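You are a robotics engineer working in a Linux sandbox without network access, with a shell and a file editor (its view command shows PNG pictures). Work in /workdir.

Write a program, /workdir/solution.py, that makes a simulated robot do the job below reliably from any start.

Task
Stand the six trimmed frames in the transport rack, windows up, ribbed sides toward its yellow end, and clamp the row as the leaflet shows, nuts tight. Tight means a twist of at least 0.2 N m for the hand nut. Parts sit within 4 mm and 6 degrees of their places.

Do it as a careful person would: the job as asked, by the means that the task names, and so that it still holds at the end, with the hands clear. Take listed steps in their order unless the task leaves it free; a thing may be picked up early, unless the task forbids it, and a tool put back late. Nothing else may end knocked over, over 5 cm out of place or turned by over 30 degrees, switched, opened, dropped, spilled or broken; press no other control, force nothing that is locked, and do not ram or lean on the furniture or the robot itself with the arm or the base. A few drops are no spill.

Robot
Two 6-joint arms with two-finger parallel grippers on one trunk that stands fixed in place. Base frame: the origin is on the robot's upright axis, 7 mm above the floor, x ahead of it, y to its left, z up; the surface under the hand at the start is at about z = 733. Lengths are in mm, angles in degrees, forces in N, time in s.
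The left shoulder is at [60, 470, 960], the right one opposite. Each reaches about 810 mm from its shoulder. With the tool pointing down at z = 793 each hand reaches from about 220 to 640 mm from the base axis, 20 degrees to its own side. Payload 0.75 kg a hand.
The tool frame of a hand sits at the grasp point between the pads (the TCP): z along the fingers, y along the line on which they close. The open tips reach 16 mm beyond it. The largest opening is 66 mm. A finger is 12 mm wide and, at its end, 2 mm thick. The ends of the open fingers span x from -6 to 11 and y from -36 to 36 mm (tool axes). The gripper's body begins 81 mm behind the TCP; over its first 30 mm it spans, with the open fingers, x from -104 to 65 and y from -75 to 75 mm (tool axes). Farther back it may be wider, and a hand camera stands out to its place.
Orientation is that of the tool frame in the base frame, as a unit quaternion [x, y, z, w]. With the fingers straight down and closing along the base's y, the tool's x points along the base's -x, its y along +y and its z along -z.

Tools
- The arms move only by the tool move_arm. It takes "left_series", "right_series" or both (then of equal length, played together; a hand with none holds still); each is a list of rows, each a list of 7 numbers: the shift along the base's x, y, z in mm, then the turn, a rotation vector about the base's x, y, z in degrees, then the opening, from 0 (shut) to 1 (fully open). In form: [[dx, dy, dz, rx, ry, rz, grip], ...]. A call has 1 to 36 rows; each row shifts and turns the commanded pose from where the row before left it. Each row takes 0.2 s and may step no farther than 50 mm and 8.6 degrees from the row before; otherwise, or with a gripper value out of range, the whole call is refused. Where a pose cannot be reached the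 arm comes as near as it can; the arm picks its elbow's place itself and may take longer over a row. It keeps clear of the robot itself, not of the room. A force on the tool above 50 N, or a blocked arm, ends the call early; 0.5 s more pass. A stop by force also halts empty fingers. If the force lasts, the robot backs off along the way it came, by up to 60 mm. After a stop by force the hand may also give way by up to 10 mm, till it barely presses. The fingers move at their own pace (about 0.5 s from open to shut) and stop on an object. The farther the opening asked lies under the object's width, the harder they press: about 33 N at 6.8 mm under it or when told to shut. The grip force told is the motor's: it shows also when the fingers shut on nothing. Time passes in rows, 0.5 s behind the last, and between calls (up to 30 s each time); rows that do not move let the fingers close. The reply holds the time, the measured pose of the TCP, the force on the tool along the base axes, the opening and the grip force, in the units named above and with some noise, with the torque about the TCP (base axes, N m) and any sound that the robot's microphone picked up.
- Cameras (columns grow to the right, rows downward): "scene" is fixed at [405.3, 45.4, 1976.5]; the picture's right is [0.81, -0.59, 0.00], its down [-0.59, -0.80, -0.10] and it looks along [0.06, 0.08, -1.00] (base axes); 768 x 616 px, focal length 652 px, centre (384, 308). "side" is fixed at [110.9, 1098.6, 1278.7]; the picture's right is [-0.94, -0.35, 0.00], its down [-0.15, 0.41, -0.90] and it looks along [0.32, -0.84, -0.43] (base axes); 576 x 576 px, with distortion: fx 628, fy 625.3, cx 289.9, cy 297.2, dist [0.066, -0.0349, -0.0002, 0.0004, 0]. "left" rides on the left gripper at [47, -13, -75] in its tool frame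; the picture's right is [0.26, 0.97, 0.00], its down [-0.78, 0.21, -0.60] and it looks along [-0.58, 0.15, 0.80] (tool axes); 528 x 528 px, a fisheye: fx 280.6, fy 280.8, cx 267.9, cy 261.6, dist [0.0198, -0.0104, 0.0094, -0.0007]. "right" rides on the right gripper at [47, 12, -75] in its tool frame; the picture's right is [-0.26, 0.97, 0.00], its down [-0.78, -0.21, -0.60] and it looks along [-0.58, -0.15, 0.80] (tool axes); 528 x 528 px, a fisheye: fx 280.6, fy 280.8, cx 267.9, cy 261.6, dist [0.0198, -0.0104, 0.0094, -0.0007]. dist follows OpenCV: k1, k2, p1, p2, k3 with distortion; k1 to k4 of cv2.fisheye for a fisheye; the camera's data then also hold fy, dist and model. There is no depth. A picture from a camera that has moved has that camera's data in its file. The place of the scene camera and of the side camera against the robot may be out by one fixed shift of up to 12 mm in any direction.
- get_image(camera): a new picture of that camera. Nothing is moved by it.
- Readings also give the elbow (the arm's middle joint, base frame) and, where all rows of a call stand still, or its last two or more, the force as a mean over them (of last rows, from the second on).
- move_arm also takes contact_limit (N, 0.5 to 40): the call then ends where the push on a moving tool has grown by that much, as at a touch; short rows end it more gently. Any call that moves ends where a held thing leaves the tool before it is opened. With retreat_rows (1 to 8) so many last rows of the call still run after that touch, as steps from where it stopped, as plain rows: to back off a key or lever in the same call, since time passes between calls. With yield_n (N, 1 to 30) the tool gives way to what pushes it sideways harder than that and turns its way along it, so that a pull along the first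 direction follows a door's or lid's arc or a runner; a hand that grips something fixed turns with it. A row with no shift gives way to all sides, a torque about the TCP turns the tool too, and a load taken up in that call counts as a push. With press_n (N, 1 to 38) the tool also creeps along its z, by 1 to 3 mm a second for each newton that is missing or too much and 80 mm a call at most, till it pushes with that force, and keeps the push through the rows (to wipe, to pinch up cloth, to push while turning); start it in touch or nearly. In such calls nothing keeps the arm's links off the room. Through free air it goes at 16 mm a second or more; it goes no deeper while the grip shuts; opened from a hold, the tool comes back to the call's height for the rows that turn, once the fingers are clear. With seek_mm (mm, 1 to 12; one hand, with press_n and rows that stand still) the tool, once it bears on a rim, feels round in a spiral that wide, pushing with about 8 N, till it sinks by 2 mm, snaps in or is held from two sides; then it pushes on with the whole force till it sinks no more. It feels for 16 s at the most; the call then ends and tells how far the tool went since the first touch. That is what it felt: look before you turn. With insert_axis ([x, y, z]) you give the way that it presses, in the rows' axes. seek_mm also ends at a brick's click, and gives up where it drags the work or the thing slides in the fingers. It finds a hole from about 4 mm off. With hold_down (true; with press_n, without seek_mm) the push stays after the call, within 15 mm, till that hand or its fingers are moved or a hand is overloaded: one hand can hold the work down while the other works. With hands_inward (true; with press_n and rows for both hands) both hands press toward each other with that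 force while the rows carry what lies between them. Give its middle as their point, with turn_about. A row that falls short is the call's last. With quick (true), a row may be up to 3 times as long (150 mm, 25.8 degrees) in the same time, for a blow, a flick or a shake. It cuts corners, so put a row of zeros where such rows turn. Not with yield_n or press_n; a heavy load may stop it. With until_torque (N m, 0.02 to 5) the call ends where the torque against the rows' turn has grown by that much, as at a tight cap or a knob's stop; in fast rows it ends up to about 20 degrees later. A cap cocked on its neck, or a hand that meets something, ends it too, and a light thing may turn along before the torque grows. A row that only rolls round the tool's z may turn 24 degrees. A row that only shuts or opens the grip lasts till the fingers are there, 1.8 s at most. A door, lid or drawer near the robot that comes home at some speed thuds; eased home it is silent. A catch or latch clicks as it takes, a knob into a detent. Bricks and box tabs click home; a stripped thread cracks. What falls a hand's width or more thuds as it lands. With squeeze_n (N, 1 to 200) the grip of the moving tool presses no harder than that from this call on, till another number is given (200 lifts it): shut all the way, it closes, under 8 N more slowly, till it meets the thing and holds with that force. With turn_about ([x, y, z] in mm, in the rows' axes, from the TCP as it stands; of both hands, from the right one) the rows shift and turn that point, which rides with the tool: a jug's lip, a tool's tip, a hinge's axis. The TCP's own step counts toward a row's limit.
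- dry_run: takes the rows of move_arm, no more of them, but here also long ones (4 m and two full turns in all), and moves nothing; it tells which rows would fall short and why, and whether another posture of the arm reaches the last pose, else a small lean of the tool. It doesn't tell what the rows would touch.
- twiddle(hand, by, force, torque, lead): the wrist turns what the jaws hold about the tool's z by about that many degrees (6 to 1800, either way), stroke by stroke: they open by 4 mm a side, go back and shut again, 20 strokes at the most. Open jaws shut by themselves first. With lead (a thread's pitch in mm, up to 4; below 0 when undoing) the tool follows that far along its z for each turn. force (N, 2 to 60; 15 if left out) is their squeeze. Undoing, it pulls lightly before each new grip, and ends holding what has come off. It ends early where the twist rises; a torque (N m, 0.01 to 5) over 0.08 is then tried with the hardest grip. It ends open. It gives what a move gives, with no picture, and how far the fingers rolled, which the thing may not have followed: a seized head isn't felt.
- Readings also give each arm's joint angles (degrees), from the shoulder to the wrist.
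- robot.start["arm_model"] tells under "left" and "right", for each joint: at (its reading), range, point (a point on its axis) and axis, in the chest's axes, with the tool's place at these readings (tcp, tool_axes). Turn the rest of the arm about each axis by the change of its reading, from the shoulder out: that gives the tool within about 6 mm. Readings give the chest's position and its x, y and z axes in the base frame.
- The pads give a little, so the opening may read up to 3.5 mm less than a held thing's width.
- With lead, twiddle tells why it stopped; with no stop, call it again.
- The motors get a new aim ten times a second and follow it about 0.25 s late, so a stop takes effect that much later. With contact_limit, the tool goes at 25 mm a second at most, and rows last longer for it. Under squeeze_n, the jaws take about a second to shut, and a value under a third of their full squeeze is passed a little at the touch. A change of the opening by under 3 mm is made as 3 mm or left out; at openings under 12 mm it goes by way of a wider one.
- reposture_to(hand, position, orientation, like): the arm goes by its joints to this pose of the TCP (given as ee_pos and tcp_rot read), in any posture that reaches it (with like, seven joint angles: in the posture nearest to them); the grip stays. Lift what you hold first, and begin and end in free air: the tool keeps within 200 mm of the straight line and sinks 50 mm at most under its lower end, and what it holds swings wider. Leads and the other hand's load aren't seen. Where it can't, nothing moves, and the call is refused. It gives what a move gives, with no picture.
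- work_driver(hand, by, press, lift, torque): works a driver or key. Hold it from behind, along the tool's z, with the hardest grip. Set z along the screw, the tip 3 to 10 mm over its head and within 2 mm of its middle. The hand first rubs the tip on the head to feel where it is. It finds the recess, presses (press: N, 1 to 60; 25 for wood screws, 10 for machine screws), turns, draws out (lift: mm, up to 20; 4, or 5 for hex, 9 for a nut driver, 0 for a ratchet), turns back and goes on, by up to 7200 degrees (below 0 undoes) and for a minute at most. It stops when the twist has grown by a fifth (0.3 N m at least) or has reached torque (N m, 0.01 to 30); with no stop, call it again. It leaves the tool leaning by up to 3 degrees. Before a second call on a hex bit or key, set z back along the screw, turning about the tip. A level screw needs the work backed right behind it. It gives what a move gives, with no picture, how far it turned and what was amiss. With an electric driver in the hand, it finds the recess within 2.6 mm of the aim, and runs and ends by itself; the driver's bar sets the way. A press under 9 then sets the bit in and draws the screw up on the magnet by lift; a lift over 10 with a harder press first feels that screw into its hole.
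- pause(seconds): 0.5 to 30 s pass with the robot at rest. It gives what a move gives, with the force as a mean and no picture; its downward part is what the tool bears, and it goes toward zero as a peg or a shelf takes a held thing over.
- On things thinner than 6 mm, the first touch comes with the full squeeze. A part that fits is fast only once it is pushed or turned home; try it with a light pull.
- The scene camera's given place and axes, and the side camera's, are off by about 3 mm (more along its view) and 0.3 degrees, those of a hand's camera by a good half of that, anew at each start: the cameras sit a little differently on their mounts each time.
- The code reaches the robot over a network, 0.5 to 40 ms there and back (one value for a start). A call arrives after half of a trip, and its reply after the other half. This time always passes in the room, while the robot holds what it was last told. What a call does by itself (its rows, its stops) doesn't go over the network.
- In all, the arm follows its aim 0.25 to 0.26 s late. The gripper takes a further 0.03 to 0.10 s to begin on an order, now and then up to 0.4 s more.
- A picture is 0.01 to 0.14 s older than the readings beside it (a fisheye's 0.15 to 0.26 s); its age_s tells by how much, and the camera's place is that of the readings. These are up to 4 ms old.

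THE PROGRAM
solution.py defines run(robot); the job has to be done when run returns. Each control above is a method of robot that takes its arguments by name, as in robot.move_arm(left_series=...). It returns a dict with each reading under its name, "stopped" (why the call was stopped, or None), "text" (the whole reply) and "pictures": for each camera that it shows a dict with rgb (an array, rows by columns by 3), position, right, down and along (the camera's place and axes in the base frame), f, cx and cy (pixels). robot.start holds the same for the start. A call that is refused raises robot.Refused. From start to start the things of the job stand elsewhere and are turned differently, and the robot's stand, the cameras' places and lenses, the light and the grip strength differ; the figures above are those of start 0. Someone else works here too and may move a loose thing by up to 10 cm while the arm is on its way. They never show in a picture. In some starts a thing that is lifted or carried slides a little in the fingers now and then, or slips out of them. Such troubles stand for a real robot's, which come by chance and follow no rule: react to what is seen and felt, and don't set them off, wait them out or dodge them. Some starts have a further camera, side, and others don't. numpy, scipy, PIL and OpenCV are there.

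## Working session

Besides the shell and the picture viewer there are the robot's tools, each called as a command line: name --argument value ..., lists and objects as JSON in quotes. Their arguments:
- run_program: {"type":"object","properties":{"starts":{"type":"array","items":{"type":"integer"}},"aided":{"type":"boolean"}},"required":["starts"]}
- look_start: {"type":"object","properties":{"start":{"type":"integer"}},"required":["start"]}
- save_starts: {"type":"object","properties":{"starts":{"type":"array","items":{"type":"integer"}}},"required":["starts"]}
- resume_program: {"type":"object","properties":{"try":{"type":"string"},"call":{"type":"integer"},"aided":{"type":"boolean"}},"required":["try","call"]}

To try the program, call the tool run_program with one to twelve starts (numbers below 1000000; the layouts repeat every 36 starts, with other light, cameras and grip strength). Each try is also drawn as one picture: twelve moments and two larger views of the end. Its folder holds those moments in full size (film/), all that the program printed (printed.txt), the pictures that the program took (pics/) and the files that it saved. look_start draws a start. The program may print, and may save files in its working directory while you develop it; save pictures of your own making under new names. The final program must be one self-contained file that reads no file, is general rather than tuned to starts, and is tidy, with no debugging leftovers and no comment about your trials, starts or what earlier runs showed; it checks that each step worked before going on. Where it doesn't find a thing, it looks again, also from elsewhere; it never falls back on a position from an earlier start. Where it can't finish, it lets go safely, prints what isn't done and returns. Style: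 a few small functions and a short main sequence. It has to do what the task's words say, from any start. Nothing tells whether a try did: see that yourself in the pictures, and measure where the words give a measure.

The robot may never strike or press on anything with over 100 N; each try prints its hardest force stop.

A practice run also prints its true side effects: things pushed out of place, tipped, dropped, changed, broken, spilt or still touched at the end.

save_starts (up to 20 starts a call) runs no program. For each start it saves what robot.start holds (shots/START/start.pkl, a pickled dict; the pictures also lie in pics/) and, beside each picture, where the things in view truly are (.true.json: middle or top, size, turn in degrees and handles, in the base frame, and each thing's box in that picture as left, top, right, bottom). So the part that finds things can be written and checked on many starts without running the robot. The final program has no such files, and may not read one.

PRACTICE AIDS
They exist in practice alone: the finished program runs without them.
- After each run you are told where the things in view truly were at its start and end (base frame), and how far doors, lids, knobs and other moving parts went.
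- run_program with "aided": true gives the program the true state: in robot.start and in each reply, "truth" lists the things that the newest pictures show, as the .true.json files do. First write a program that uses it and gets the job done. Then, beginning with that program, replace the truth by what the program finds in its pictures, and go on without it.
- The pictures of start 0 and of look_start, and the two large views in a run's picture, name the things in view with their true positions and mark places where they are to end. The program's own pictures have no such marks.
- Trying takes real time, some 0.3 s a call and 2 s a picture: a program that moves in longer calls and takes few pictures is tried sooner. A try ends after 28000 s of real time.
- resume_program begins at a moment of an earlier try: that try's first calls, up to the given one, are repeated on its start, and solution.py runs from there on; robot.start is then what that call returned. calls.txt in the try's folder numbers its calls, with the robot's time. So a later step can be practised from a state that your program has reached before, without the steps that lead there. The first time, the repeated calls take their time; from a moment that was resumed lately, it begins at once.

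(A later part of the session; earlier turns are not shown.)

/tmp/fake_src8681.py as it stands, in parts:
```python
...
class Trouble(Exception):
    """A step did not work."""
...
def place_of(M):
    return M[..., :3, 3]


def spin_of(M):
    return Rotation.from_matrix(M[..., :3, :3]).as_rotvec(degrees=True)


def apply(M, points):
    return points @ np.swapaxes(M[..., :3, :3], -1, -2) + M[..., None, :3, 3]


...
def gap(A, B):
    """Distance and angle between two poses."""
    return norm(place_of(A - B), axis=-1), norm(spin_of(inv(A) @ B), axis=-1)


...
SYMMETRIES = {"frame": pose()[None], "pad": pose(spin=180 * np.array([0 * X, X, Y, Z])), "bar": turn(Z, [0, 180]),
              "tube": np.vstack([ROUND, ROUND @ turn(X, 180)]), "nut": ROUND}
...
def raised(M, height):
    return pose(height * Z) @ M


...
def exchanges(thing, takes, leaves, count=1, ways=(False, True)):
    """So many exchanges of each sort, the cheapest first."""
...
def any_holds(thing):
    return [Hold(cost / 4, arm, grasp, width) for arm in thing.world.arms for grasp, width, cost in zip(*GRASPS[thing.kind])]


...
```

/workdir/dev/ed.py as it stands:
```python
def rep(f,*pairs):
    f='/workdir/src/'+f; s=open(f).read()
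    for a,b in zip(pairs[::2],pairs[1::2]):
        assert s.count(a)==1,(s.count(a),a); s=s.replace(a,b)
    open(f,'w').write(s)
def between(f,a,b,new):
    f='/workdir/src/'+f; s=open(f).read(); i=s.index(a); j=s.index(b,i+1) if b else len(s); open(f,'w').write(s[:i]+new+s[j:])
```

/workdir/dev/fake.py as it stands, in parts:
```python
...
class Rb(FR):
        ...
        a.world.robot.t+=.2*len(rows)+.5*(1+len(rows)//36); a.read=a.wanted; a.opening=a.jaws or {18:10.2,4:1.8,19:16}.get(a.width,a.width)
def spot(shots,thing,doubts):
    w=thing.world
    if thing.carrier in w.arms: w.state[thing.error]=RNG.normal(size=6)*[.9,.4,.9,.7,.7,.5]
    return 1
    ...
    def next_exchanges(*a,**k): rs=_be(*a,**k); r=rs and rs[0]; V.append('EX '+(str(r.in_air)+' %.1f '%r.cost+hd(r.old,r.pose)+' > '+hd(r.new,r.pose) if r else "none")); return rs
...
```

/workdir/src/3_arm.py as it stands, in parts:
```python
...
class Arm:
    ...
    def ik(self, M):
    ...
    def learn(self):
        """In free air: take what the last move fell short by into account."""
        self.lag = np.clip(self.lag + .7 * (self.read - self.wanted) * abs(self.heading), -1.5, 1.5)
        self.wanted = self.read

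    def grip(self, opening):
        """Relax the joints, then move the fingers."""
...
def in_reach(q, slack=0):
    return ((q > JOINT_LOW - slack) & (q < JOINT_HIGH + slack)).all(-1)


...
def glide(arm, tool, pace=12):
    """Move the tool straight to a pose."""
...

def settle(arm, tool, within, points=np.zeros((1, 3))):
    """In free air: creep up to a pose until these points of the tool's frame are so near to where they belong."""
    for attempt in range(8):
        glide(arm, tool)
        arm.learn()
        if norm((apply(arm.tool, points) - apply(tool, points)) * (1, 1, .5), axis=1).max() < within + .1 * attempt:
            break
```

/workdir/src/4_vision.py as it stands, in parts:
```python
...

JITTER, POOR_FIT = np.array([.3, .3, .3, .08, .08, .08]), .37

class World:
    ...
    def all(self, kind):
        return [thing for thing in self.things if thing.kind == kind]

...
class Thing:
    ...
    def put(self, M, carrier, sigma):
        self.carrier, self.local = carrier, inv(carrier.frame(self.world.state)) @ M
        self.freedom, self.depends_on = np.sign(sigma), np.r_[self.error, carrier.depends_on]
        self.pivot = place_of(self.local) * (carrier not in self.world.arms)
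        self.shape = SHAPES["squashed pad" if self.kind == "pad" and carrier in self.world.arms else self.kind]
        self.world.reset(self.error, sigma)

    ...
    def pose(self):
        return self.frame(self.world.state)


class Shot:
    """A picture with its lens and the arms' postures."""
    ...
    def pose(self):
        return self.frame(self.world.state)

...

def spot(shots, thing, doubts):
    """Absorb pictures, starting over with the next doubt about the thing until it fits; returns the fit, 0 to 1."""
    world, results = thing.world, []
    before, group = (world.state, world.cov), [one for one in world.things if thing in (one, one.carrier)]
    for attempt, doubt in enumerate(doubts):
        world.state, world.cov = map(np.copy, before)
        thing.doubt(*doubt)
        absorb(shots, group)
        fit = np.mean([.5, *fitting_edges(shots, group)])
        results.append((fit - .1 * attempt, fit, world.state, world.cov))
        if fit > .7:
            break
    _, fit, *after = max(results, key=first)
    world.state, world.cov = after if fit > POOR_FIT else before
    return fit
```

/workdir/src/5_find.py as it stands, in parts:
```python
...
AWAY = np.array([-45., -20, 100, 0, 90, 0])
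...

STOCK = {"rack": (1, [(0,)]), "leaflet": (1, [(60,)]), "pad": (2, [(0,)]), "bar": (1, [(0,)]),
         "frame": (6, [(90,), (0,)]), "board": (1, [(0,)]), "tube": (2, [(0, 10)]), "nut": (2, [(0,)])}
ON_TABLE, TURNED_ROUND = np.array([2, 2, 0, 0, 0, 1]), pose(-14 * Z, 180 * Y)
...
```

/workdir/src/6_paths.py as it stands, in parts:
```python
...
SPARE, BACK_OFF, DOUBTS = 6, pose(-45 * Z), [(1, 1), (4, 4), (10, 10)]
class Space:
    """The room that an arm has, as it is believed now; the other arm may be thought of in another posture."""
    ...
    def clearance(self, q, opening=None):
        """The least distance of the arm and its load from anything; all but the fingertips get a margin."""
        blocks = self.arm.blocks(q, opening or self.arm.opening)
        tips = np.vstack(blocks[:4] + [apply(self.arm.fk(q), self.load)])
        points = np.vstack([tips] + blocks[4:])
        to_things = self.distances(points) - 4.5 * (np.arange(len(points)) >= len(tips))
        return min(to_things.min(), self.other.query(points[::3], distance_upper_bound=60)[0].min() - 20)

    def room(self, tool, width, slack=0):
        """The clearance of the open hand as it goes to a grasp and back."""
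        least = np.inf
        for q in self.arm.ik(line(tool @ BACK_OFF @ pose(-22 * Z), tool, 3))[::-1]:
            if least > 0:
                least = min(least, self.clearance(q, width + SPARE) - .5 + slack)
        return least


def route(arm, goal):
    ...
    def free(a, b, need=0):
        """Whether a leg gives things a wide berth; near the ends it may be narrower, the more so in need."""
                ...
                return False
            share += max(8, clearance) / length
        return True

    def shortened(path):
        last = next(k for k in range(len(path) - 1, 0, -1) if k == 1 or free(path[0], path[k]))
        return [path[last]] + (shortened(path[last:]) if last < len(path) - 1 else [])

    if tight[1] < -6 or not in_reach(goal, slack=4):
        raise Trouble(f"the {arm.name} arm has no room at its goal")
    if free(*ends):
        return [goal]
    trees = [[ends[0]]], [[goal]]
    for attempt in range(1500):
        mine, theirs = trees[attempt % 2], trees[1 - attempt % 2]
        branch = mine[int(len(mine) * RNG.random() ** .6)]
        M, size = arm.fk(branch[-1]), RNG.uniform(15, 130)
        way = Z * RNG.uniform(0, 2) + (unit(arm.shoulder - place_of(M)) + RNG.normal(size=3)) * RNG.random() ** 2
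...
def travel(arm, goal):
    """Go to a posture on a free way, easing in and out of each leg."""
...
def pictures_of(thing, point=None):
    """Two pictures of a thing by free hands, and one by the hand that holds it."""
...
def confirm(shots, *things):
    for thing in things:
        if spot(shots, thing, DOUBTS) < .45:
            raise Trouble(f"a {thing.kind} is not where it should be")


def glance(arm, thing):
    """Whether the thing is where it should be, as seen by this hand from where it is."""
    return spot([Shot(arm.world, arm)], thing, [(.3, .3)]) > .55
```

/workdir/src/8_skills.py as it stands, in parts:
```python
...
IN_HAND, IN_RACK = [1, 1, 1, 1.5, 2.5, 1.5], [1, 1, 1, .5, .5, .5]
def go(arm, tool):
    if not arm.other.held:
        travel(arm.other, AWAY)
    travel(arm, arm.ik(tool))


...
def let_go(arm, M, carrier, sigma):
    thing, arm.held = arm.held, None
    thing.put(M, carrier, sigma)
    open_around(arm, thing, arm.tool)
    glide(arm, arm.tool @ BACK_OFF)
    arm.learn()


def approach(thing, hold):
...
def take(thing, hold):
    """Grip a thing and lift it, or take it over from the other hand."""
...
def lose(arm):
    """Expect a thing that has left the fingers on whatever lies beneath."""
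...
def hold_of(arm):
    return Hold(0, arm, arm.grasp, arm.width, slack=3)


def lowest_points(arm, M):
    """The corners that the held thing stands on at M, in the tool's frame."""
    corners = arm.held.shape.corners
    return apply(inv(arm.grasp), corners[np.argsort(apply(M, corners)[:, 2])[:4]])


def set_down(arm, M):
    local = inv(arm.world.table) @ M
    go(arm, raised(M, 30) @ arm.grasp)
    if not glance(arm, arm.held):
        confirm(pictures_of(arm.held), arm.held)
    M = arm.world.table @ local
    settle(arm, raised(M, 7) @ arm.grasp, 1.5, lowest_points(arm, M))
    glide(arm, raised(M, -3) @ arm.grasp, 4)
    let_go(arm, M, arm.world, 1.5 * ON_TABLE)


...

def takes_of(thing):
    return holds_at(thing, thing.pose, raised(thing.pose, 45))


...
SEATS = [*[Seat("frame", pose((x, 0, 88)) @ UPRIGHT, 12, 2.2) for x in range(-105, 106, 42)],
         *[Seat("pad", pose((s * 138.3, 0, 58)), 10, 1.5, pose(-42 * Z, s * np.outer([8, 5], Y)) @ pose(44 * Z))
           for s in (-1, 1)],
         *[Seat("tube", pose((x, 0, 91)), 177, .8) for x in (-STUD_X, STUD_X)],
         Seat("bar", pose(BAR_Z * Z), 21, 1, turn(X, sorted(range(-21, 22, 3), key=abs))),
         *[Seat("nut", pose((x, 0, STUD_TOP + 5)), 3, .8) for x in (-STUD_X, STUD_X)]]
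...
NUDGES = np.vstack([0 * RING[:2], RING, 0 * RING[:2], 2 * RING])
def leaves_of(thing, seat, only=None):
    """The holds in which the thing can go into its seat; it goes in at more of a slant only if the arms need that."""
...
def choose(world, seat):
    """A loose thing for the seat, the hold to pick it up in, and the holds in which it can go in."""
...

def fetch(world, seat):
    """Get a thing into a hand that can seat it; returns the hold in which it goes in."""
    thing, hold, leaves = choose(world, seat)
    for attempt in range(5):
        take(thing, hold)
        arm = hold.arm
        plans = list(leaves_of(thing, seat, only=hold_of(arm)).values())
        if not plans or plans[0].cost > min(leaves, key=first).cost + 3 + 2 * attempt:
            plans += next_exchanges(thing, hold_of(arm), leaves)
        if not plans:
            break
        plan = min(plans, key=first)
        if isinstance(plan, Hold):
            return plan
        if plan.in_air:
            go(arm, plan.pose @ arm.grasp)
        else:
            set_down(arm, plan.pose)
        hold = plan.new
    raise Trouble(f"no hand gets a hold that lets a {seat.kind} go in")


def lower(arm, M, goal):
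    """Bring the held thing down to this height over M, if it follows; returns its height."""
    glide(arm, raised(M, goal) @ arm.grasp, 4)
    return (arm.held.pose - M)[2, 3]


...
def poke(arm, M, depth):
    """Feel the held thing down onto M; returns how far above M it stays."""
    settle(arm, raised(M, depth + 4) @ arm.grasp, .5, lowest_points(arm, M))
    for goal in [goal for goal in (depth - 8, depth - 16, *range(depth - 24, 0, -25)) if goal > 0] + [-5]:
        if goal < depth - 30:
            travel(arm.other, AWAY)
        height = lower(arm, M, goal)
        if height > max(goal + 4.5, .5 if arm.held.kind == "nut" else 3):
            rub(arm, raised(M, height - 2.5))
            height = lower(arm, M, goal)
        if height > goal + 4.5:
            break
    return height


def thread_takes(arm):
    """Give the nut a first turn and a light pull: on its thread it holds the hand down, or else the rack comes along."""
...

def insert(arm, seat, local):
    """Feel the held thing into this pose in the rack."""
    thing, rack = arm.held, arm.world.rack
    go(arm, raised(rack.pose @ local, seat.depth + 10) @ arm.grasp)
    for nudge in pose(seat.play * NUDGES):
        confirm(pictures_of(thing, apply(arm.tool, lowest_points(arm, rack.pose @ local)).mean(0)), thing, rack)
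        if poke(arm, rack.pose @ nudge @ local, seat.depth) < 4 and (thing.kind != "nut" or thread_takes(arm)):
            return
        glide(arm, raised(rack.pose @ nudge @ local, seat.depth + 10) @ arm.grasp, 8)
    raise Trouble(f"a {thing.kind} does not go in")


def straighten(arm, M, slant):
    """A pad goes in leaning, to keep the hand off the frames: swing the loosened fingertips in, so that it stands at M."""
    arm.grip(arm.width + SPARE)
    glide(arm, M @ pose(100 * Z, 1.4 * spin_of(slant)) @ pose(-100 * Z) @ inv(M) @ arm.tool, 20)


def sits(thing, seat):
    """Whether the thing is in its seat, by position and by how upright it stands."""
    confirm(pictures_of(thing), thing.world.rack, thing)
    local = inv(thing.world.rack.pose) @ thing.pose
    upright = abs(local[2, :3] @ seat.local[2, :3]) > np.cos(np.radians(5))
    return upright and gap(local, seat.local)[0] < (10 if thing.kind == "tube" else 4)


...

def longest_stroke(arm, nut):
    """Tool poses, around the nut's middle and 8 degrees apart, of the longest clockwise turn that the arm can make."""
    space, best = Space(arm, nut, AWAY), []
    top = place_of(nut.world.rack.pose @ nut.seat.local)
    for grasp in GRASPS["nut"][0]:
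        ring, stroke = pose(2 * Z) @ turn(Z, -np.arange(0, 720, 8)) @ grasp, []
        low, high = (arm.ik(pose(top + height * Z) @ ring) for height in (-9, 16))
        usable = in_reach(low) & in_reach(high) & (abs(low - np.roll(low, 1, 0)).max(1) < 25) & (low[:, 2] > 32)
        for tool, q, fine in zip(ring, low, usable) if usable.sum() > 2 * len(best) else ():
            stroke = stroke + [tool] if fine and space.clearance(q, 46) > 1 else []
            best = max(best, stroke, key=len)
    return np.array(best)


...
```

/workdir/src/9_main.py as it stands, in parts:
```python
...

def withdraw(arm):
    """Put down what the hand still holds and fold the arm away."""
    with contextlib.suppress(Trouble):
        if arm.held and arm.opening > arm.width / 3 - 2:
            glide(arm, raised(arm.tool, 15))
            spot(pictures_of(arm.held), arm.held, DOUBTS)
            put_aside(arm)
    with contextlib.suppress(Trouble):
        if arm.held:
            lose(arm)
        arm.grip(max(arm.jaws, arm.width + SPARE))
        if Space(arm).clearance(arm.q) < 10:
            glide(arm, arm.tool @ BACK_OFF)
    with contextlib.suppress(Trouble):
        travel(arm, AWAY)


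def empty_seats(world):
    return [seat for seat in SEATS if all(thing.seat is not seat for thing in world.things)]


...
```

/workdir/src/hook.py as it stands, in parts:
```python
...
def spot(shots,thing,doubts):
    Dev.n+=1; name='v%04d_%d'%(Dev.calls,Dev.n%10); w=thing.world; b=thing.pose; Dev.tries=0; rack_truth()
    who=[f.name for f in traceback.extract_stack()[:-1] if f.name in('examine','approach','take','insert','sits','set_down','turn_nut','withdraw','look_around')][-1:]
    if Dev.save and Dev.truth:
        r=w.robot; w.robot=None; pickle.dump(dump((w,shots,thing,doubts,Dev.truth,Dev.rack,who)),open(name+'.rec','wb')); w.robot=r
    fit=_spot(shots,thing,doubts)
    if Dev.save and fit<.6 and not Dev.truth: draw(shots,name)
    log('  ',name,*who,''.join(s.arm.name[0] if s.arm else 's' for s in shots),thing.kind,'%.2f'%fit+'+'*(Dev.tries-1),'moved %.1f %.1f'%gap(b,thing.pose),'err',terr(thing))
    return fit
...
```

```bash
cd /workdir; cp -r src bak/src6; cd src; PYTHONPATH=../dev python3 - <<'E'
from ed import *
between('3_arm.py','def settle(',None,'''def settle(arm, tool, within, points=np.zeros((1, 3))):
    """Creep up to a pose until these points of the tool's frame are so near to it; returns whether the way was free."""
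    lag = arm.lag
    for attempt in range(8):
        glide(arm, tool)
        arm.learn()
        miss = norm(apply(arm.tool - tool, points) * (1, 1, .5), axis=1).max()
        if miss < within + .1 * attempt:
            return True
    if miss > 2.5:
        arm.lag = lag
    return miss < 2.5


''')
rep('4_vision.py','def spot(shots, thing, doubts):','def spot(shots, thing, doubts, least=POOR_FIT):','after if fit > POOR_FIT else before','after if fit > least else before')
rep('6_paths.py','''    if tight[1] < -6 or not in_reach(goal, slack=4):
''','''    if not space.admits(goal):
''','''    def room(self''','''    def admits(self, q):
        return in_reach(q, slack=4) and self.clearance(q) > -5

    def room(self''','< .45:','< .5:','''    return spot([Shot(arm.world, arm)], thing, [(.3, .3)]) > .55
''','''    return spot([Shot(arm.world, arm)], thing, [(.3, .3)], GOOD_FIT) > GOOD_FIT


def check_load(arm):
    if not glance(arm, arm.held):
        confirm(pictures_of(arm.held), arm.held)
''')
rep('4_vision.py','JITTER, POOR_FIT = np.array([.3, .3, .3, .08, .08, .08]), .37','JITTER, POOR_FIT, GOOD_FIT = np.array([.3, .3, .3, .08, .08, .08]), .37, .68','if fit > .7:','if fit > GOOD_FIT:')
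rep('8_skills.py','''        arm.learn()
    glance(arm, thing)
''','''        arm.learn()
    check_load(arm)
''')
between('8_skills.py','def set_down(','def takes_of(','''def is_near(thing, M):
    return norm(apply(thing.pose - M, thing.shape.corners), axis=1).max() < 14


def carry(arm, M):
    """Bring the held thing to a pose, making up for how it shifts in the fingers; returns whether it got there."""
    for _ in range(3):
        if Space(arm, other=AWAY).admits(arm.ik(M @ arm.grasp)):
            go(arm, M @ arm.grasp)
            check_load(arm)
            if is_near(arm.held, M):
                return True
    return False


def set_down(arm, M):
    """Put the held thing on the table at M; returns whether the arm could bring it there."""
    local = inv(arm.world.table) @ M
    if not carry(arm, raised(M, 30)):
        return False
    M = arm.world.table @ local
    settle(arm, raised(M, 7) @ arm.grasp, 1.5, lowest_points(arm, M))
    glide(arm, raised(M, -3) @ arm.grasp, 4)
    let_go(arm, M, arm.world, 1.5 * ON_TABLE)
    return True


def put_aside(arm):
    swaps = exchanges(arm.held, [hold_of(arm)], any_holds(arm.held), ways=[False])
    if not swaps or not set_down(arm, swaps[0].pose):
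        raise Trouble(f"there is no place to put a {arm.held.kind} down")


''')
between('8_skills.py','def fetch(','def lower(','''def fetch(world, seat):
    """Get a thing into a hand that can seat it; returns the hold in which it goes in."""
    thing, hold, leaves = choose(world, seat)
    take(thing, hold)
    for attempt in range(6):
        hold = hold_of(thing.carrier)
        plans = list(leaves_of(thing, seat, only=hold).values())
        if not plans or plans[0].cost > min(leaves, key=first).cost + 3 + 2 * attempt:
            plans += next_exchanges(thing, hold, leaves)
        if not plans:
            break
        plan = min(plans, key=first)
        if isinstance(plan, Hold):
            return plan
        if (carry if plan.in_air else set_down)(hold.arm, plan.pose):
            take(thing, plan.new)
    raise Trouble(f"no hand gets a hold that lets a {seat.kind} go in")


''')
rep('8_skills.py','''    settle(arm, raised(M, depth + 4) @ arm.grasp, .5, lowest_points(arm, M))
''','''    if not settle(arm, raised(M, depth + 4) @ arm.grasp, .5, lowest_points(arm, M)):
        return depth + 4
''')
between('8_skills.py','def insert(','def straighten(','''def hover(arm, local):
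    """Hold the thing in this pose over the rack, and take a close look at both."""
    thing, rack = arm.held, arm.world.rack
    for attempt in range(4):
        if not is_near(thing, rack.pose @ local):
            go(arm, rack.pose @ local @ arm.grasp)
        elif attempt:
            return
        confirm(pictures_of(thing, apply(arm.tool, lowest_points(arm, rack.pose @ local)).mean(0)), thing, rack)


def insert(arm, seat, local):
    """Feel the held thing into this pose in the rack."""
    thing, rack = arm.held, arm.world.rack
    for nudge in pose(seat.play * NUDGES):
        hover(arm, raised(local, seat.depth + 10))
        if poke(arm, rack.pose @ nudge @ local, seat.depth) < 4 and (thing.kind != "nut" or thread_takes(arm)):
            return
        glide(arm, raised(rack.pose @ nudge @ local, seat.depth + 10) @ arm.grasp, 8)
    raise Trouble(f"a {thing.kind} does not go in")


''')
between('8_skills.py','def sits(','def longest_stroke(','''def is_in(thing, seat, above=4, lean=5):
    """Whether the thing is believed to be in the seat, or at most so far above it and leaning."""
    local = inv(thing.world.rack.pose) @ thing.pose @ SYMMETRIES[thing.kind]
    M = local[gap(local, seat.local)[1].argmin()]
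    (x, y, z), spin = place_of(M - seat.local), spin_of(M @ inv(seat.local))
    return np.hypot(x, y) < (10 if thing.kind == "tube" else 4) and z < above and norm(spin * (1, 1, .3)) < lean


def sits(thing, seat):
    confirm(pictures_of(thing), thing.world.rack, thing)
    return is_in(thing, seat)


def put_in(world, seat):
    _, arm, grasp, *_, slant = fetch(world, seat)
    thing, rack, way_round = arm.held, world.rack, grasp @ inv(arm.grasp)
    insert(arm, seat, seat.local @ slant @ way_round)
    if seat.kind == "pad":
        straighten(arm, rack.pose @ seat.local, slant)
    let_go(arm, rack.pose @ seat.local @ way_round, rack, IN_RACK)
    return thing


def fill(world, seat):
    thing = next((thing for thing in world.all(seat.kind) if is_in(thing, seat)), None) or put_in(world, seat)
    thing.put(thing.pose, world.rack, IN_RACK)
    if not any(sits(thing, seat) for _ in range(3)):
        raise Trouble(f"a {seat.kind} does not sit in its place")
    thing.seat, world.setbacks = seat, 0


''')
between('9_main.py','def withdraw(','def empty_seats(','''def unload(arm):
    """Put down what the hand still holds, unless it is well into a seat."""
    thing = arm.held
    if thing and arm.opening > arm.width / 3 - 2:
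        spot(pictures_of(thing), thing, DOUBTS)
        if not any(is_in(thing, seat, max(4, seat.depth - 5)) for seat in SEATS if seat.kind == thing.kind):
            glide(arm, raised(arm.tool, 15 * (Space(arm).clearance(arm.q) < 5)))
            put_aside(arm)


def withdraw(arm):
    """Empty the hand and fold the arm away."""
    for _ in range(3):
        with contextlib.suppress(Trouble):
            unload(arm)
    with contextlib.suppress(Trouble):
        if arm.held:
            lose(arm)
        arm.grip(max(arm.jaws, arm.width + SPARE))
        if Space(arm).clearance(arm.q) < 10:
            glide(arm, arm.tool @ BACK_OFF)
    with contextlib.suppress(Trouble):
        travel(arm, AWAY)


''')
rep('5_find.py','"tube": (2, [(0, 10)])','"tube": (2, [(0, 10), (90,)])','"pad": (2, [(0,)])','"pad": (2, [(0,)])')
rep('hook.py','def spot(shots,thing,doubts):','def spot(shots,thing,doubts,*least):','fit=_spot(shots,thing,doubts)','fit=_spot(shots,thing,doubts,*least)',"'set_down','turn_nut'","'carry','turn_nut'")
E
cd ..; echo 7 > dev/looks.txt; ./mk.sh hook.py exp3.py; python3 dev/undef.py; cat dev/fake.py; cat dev/lib.py
```

```text
undefined set()
unused {'files', '__getattr__', 'persistent_load', '_', 'persistent_id'}
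# the whole plan on a kinematic stand-in: finds planning dead ends
exec(open('/workdir/dev/lib.py').read())
class Rb(FR):
    def pause(s,**k): return None
    def get_image(s,**k): return s.start
def play(series,**k):
    for a,rows in series.items():
        a.world.robot.t+=.2*len(rows)+.5*(1+len(rows)//36); a.read=a.wanted; a.opening=a.jaws or {18:10.2,4:1.8,19:16}.get(a.width,a.width)
def spot(shots,thing,doubts):
    w=thing.world
    if thing.carrier in w.arms: w.state[thing.error]=RNG.normal(size=6)*[.9,.4,.9,.7,.7,.5]
    return 1
def try_out(shots,kind,M): Dev.n+=1; return -Dev.n,1,M
def lower(arm,M,goal): glide(arm,raised(M,max(goal,0))@arm.grasp,4); return max(goal,0)
_tt=thread_takes
def thread_takes(arm): _tt(arm); glide(arm,raised(arm.tool,-4)); return True
_tn=turn_nut
def turn_nut(arm,nut,stroke,opening,friction):
    if opening: out.append('T%s%d'%(arm.name[0],len(stroke))); return _tn(arm,nut,stroke,opening,friction)
    nut.local[2,3]=187; return [1,1]
_take=take; _fetch=fetch; _route=route
def take(t,h): out.append(h.arm.name[0].upper()+'^'*bool(h.arm.other.held)); _take(t,h)
def fetch(w,s):
    h=_fetch(w,s)
    if s.kind=='bar': out.append('@%d/%d'%(abs((h.grasp@pose(9*Z))[0,3]),gap(h.slant,pose())[1]+.1))
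    if h.cost>3: out.append('(%.0f)'%h.cost)
    return h
def route(a,g):
    t=time.time(); r=_route(a,g)
    if time.time()-t>5: out.append('[%ds,%d]'%(time.time()-t,len(r)))
    return r
if os.environ.get('V'):
    _ho=holds_at
    def hd(h,M): T=M@h.grasp; return '%s at%s z%s q%s c%.1f'%(h.arm.name[0],place_of(h.grasp@pose(9*Z)).round().astype(int),T[:3,2].round(1),h.arm.ik(T).astype(int),h.cost)
    def holds_at(t,M,*a,only=None):
        r=_ho(t,M,*a,only=only); V.append('%s %s %s %d %s'%(t.kind,place_of(M).astype(int),'only' if only else '',len(r),[hd(h,M) for h in sorted(r.values(),key=first)[:2]])); return r
    _be=next_exchanges
    def next_exchanges(*a,**k): rs=_be(*a,**k); r=rs and rs[0]; V.append('EX '+(str(r.in_air)+' %.1f '%r.cost+hd(r.old,r.pose)+' > '+hd(r.new,r.pose) if r else "none")); return rs
V=[]
KINDS=os.environ.get('K','frame pad tube bar nut').split()
note=Arm.note
for st in eval(sys.argv[1]):
    Arm.note=note; w=fake_world(st); w.robot=Rb(st); Arm.note=lambda s,r:None; out=[]; t0=time.time(); RNG=np.random.default_rng(int(os.environ.get('SEED',0)))
    for a in w.arms: a.read=a.wanted=AWAY; a.command=a.fk(AWAY); Shot(w,a)
    for seat in SEATS+[None]:
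        out.append(' '+(seat.kind[0] if seat else ''))
        V.clear()
        try:
            if not seat:
                for n in w.all('nut')*('nut' in KINDS): tighten(n)
                for a in w.arms: travel(a,AWAY)
                continue
            if seat.kind=='frame' and 'nut' in KINDS: clear_behind_rack(w)
            if seat.kind in KINDS: fill(w,seat); continue
        except Trouble as e: V and print(*V[:9],sep='\n'); out.append('XXX<%s @%s>'%(e,' '.join(f.name for f in traceback.extract_tb(e.__traceback__)[1:4])))
        if not seat or all(t.seat for t in w.all(seat.kind)): continue
        thing=next((a.held for a in w.arms if a.held),None) or min((t for t in w.all(seat.kind) if not t.seat),key=lambda t:gap(t.pose,w.rack.pose@seat.local)[0])
        for a in w.arms: a.held=None; a.read=a.wanted=AWAY; a.command=a.fk(AWAY)
        thing.put(w.rack.pose@seat.local,w.rack,IN_RACK); thing.seat=seat
    print(st,''.join(out),'%.0f/%.0f'%(time.time()-t0,w.robot.t),flush=True)
import sys,glob,json,pickle,os
os.environ['OPENBLAS_NUM_THREADS']='1'
src=''.join(open(f).read() for f in sorted(glob.glob('/workdir/src/[1-9]_*.py')))+open('/workdir/src/hook.py').read()
_f='/tmp/fake_src%d.py'%os.getpid(); open(_f,'w').write(src); exec(compile(src,_f,'exec'))
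cv2.setNumThreads(1)
def log(*a): pass
Dev.save=False
def load(f):
    if isinstance(f,int): f=sorted(glob.glob(f'/workdir/runs/*_start{f}/survey.pkl'))[-1]
    w,shots,truth=undump(f)
    for s in shots: s.jitter=w.jitter if hasattr(w,'jitter') else w.jitters[0] if hasattr(w,'jitters') else s.jitter; s.rgb=cv2.GaussianBlur(np.float32(s.rgb),(0,0),.7) if not hasattr(s,"clear") else np.float32(s.rgb); s.clear=s.clear_view()
    Dev.truth=truth
    return w,shots,truth
HAVE=sorted({int(f.split('start')[1].split('/')[0]) for f in glob.glob('/workdir/runs/*/survey.pkl')})
class FR:
    def __init__(s,i): s.start=pickle.load(open(f'/workdir/shots/{i%36}/start.pkl','rb')); s.t=0
_load=load
def load(f):
    w0,shots,truth=_load(f); w=World(FR(0))
    for s in shots:
        s.jitter=w.jitters[0]; s.world=w; s.arm=s.arm and w.arms[w0.arms.index(s.arm)]; s.postures={w.arms[w0.arms.index(a)]:p for a,p in s.postures.items()}
    return w,shots,truth
def fake_world(i):
    w=World(FR(i)); th={}
    for f in glob.glob(f'/workdir/shots/{i}/pics/*.true.json'):
        for t in json.load(open(f))['things']:
            if t['name'] in NAMES and abs(t['centre'][1])<750: th[t['name'],tuple(t['centre'])]=true_pose(t)
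    th=sorted(th.values(),key=lambda p:p[0]!='rack'); R=th[0][1]
    w.state[w.height]=R[2,3]-740
    for k,M in th: Thing(w,k,M,[1,1,0,0,0,1])
    w.area=Delaunay(np.vstack([apply(t.pose,t.shape.corners)[:,:2]+d for t in w.things for d in((-15,0),(0,50),(0,-50))]))
    if not w.all('leaflet'):
        R=R@turn(Z,180*(R[1,0]>0)); Thing(w,'leaflet',R@pose((-25,225,0))@resting('leaflet',60),[1,1,0,0,0,1])
    for a in w.arms: a.read=a.wanted=AWAY; a.command=a.fk(AWAY)
    return w
_fw=fake_world; _try_out=try_out
def fake_world(i):
    w=_fw(i); f=f'/workdir/shots/{i}/leaflet.npy'; t=w.all('leaflet')[0]
    if abs(abs((inv(w.rack.pose)@t.pose)[1,3])-225)>.01: return w
    if not os.path.exists(f):
        class Rb(FR):
            def pause(s,**k): return s.start
            def get_image(s,**k): return s.start
        w.robot=Rb(i); s=Shot(w); w.colours[TABLE]=table_colour(s); w.things.remove(t); _spot([s],w.rack,[(0,0)]); r=max((_try_out([s],'leaflet',pose(RNG.normal(size=3)*(20,25,0)+(50,0,0))@pose(place_of(t.pose))@turn(Z,RNG.normal()*6)@pose(-place_of(t.pose))@t.pose if k>2 else Evidence([s]).search(SHAPES['leaflet'],resting('leaflet',60),[])[1]) for k in range(40)),key=first); print('leaflet',i,r[:2],place_of(inv(w.rack.pose)@r[2])); np.save(f,inv(w.rack.pose)@r[2]); return fake_world(i)
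    t.put(w.rack.pose@np.load(f),w,ON_TABLE); return w
def rec(f):
    if not os.path.exists(f): r,n=f.split(':'); f=sorted(glob.glob(f'/workdir/runs/{r[:3]}_start{r[4:]}/v{n}*.rec'))[0]
    w,shots,thing,doubts,Dev.truth,Dev.rack,who=undump(f); return w,shots,thing,doubts,who
def zoom(shot,thing,size=620,gamma=.55,margin=25,dots=True):
    w=shot.world; P=shot.pixels(apply(thing.pose,thing.shape.points)).clip(0,528); c=(P.min(0)+P.max(0))/2; h=np.ptp(P,axis=0).max()/2+margin; k=size/2/h
    A=np.array([[k,0,size/2-k*c[0]],[0,k,size/2-k*c[1]]]); im=cv2.warpAffine((255*(shot.rgb[:,:,::-1]/255)**gamma).astype(np.uint8),A,(size,size),flags=cv2.INTER_CUBIC)
    for o in outlines_of([shot],w.things) if dots else ():
        for p,ok in zip(o.pixels(w.state),o.fitting()):
            x,y=np.round(A@[*p,1]).astype(int)
            if 1<x<size and 1<y<size: im[y-1:y+2,x-1:x+2]=((0,255,255) if ok else (255,0,255) if thing.kind=='nut' else (0,0,255)) if o.thing is thing else ((255,255,0) if ok else (255,0,128))
    m=cv2.warpAffine(shot.clear,A,(size,size)); im[cv2.morphologyEx(m,cv2.MORPH_GRADIENT,np.ones((2,2)))>0]=(255,128,0)
    return im
def sheet(rows,f='/tmp/m.png'):
    n=max(map(len,rows)); cv2.imwrite(f,np.vstack([np.hstack(r+[0*r[0]]*(n-len(r))) for r in rows]))
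```

```bash
cd /workdir; sed -i 's/^def spot(shots,thing,doubts):/def spot(shots,thing,doubts,*l):/' dev/fake.py; (timeout 560 python3 dev/fake.py "[6,26]" &  timeout 560 python3 dev/fake.py "[0,9]"; wait) 2>&1 | tail -20
```

```text
0  fL fL fL fL fRL^ fR pL pR tL tLR^ bL@0/0 nL nL Tl42Tr21 96/1175
6  fL fLR^ fL fLL fRL^ fR pLL pR[5s,6] tL tLR^ bRL@12/0 nL nLR Tl19Tr19 101/1332
26  fL fLL fL fLL fR fR pL(4)[8s,5] pR tL tLR^ bLL@13/6(4) nL nLR Tl16Tr15 98/1241
9  fL fL fL fL fR fRR pL[10s,7] pR[5s,5] tL tLR^ bL@1/0 nL nLR Tl42Tr22 119/1236
```

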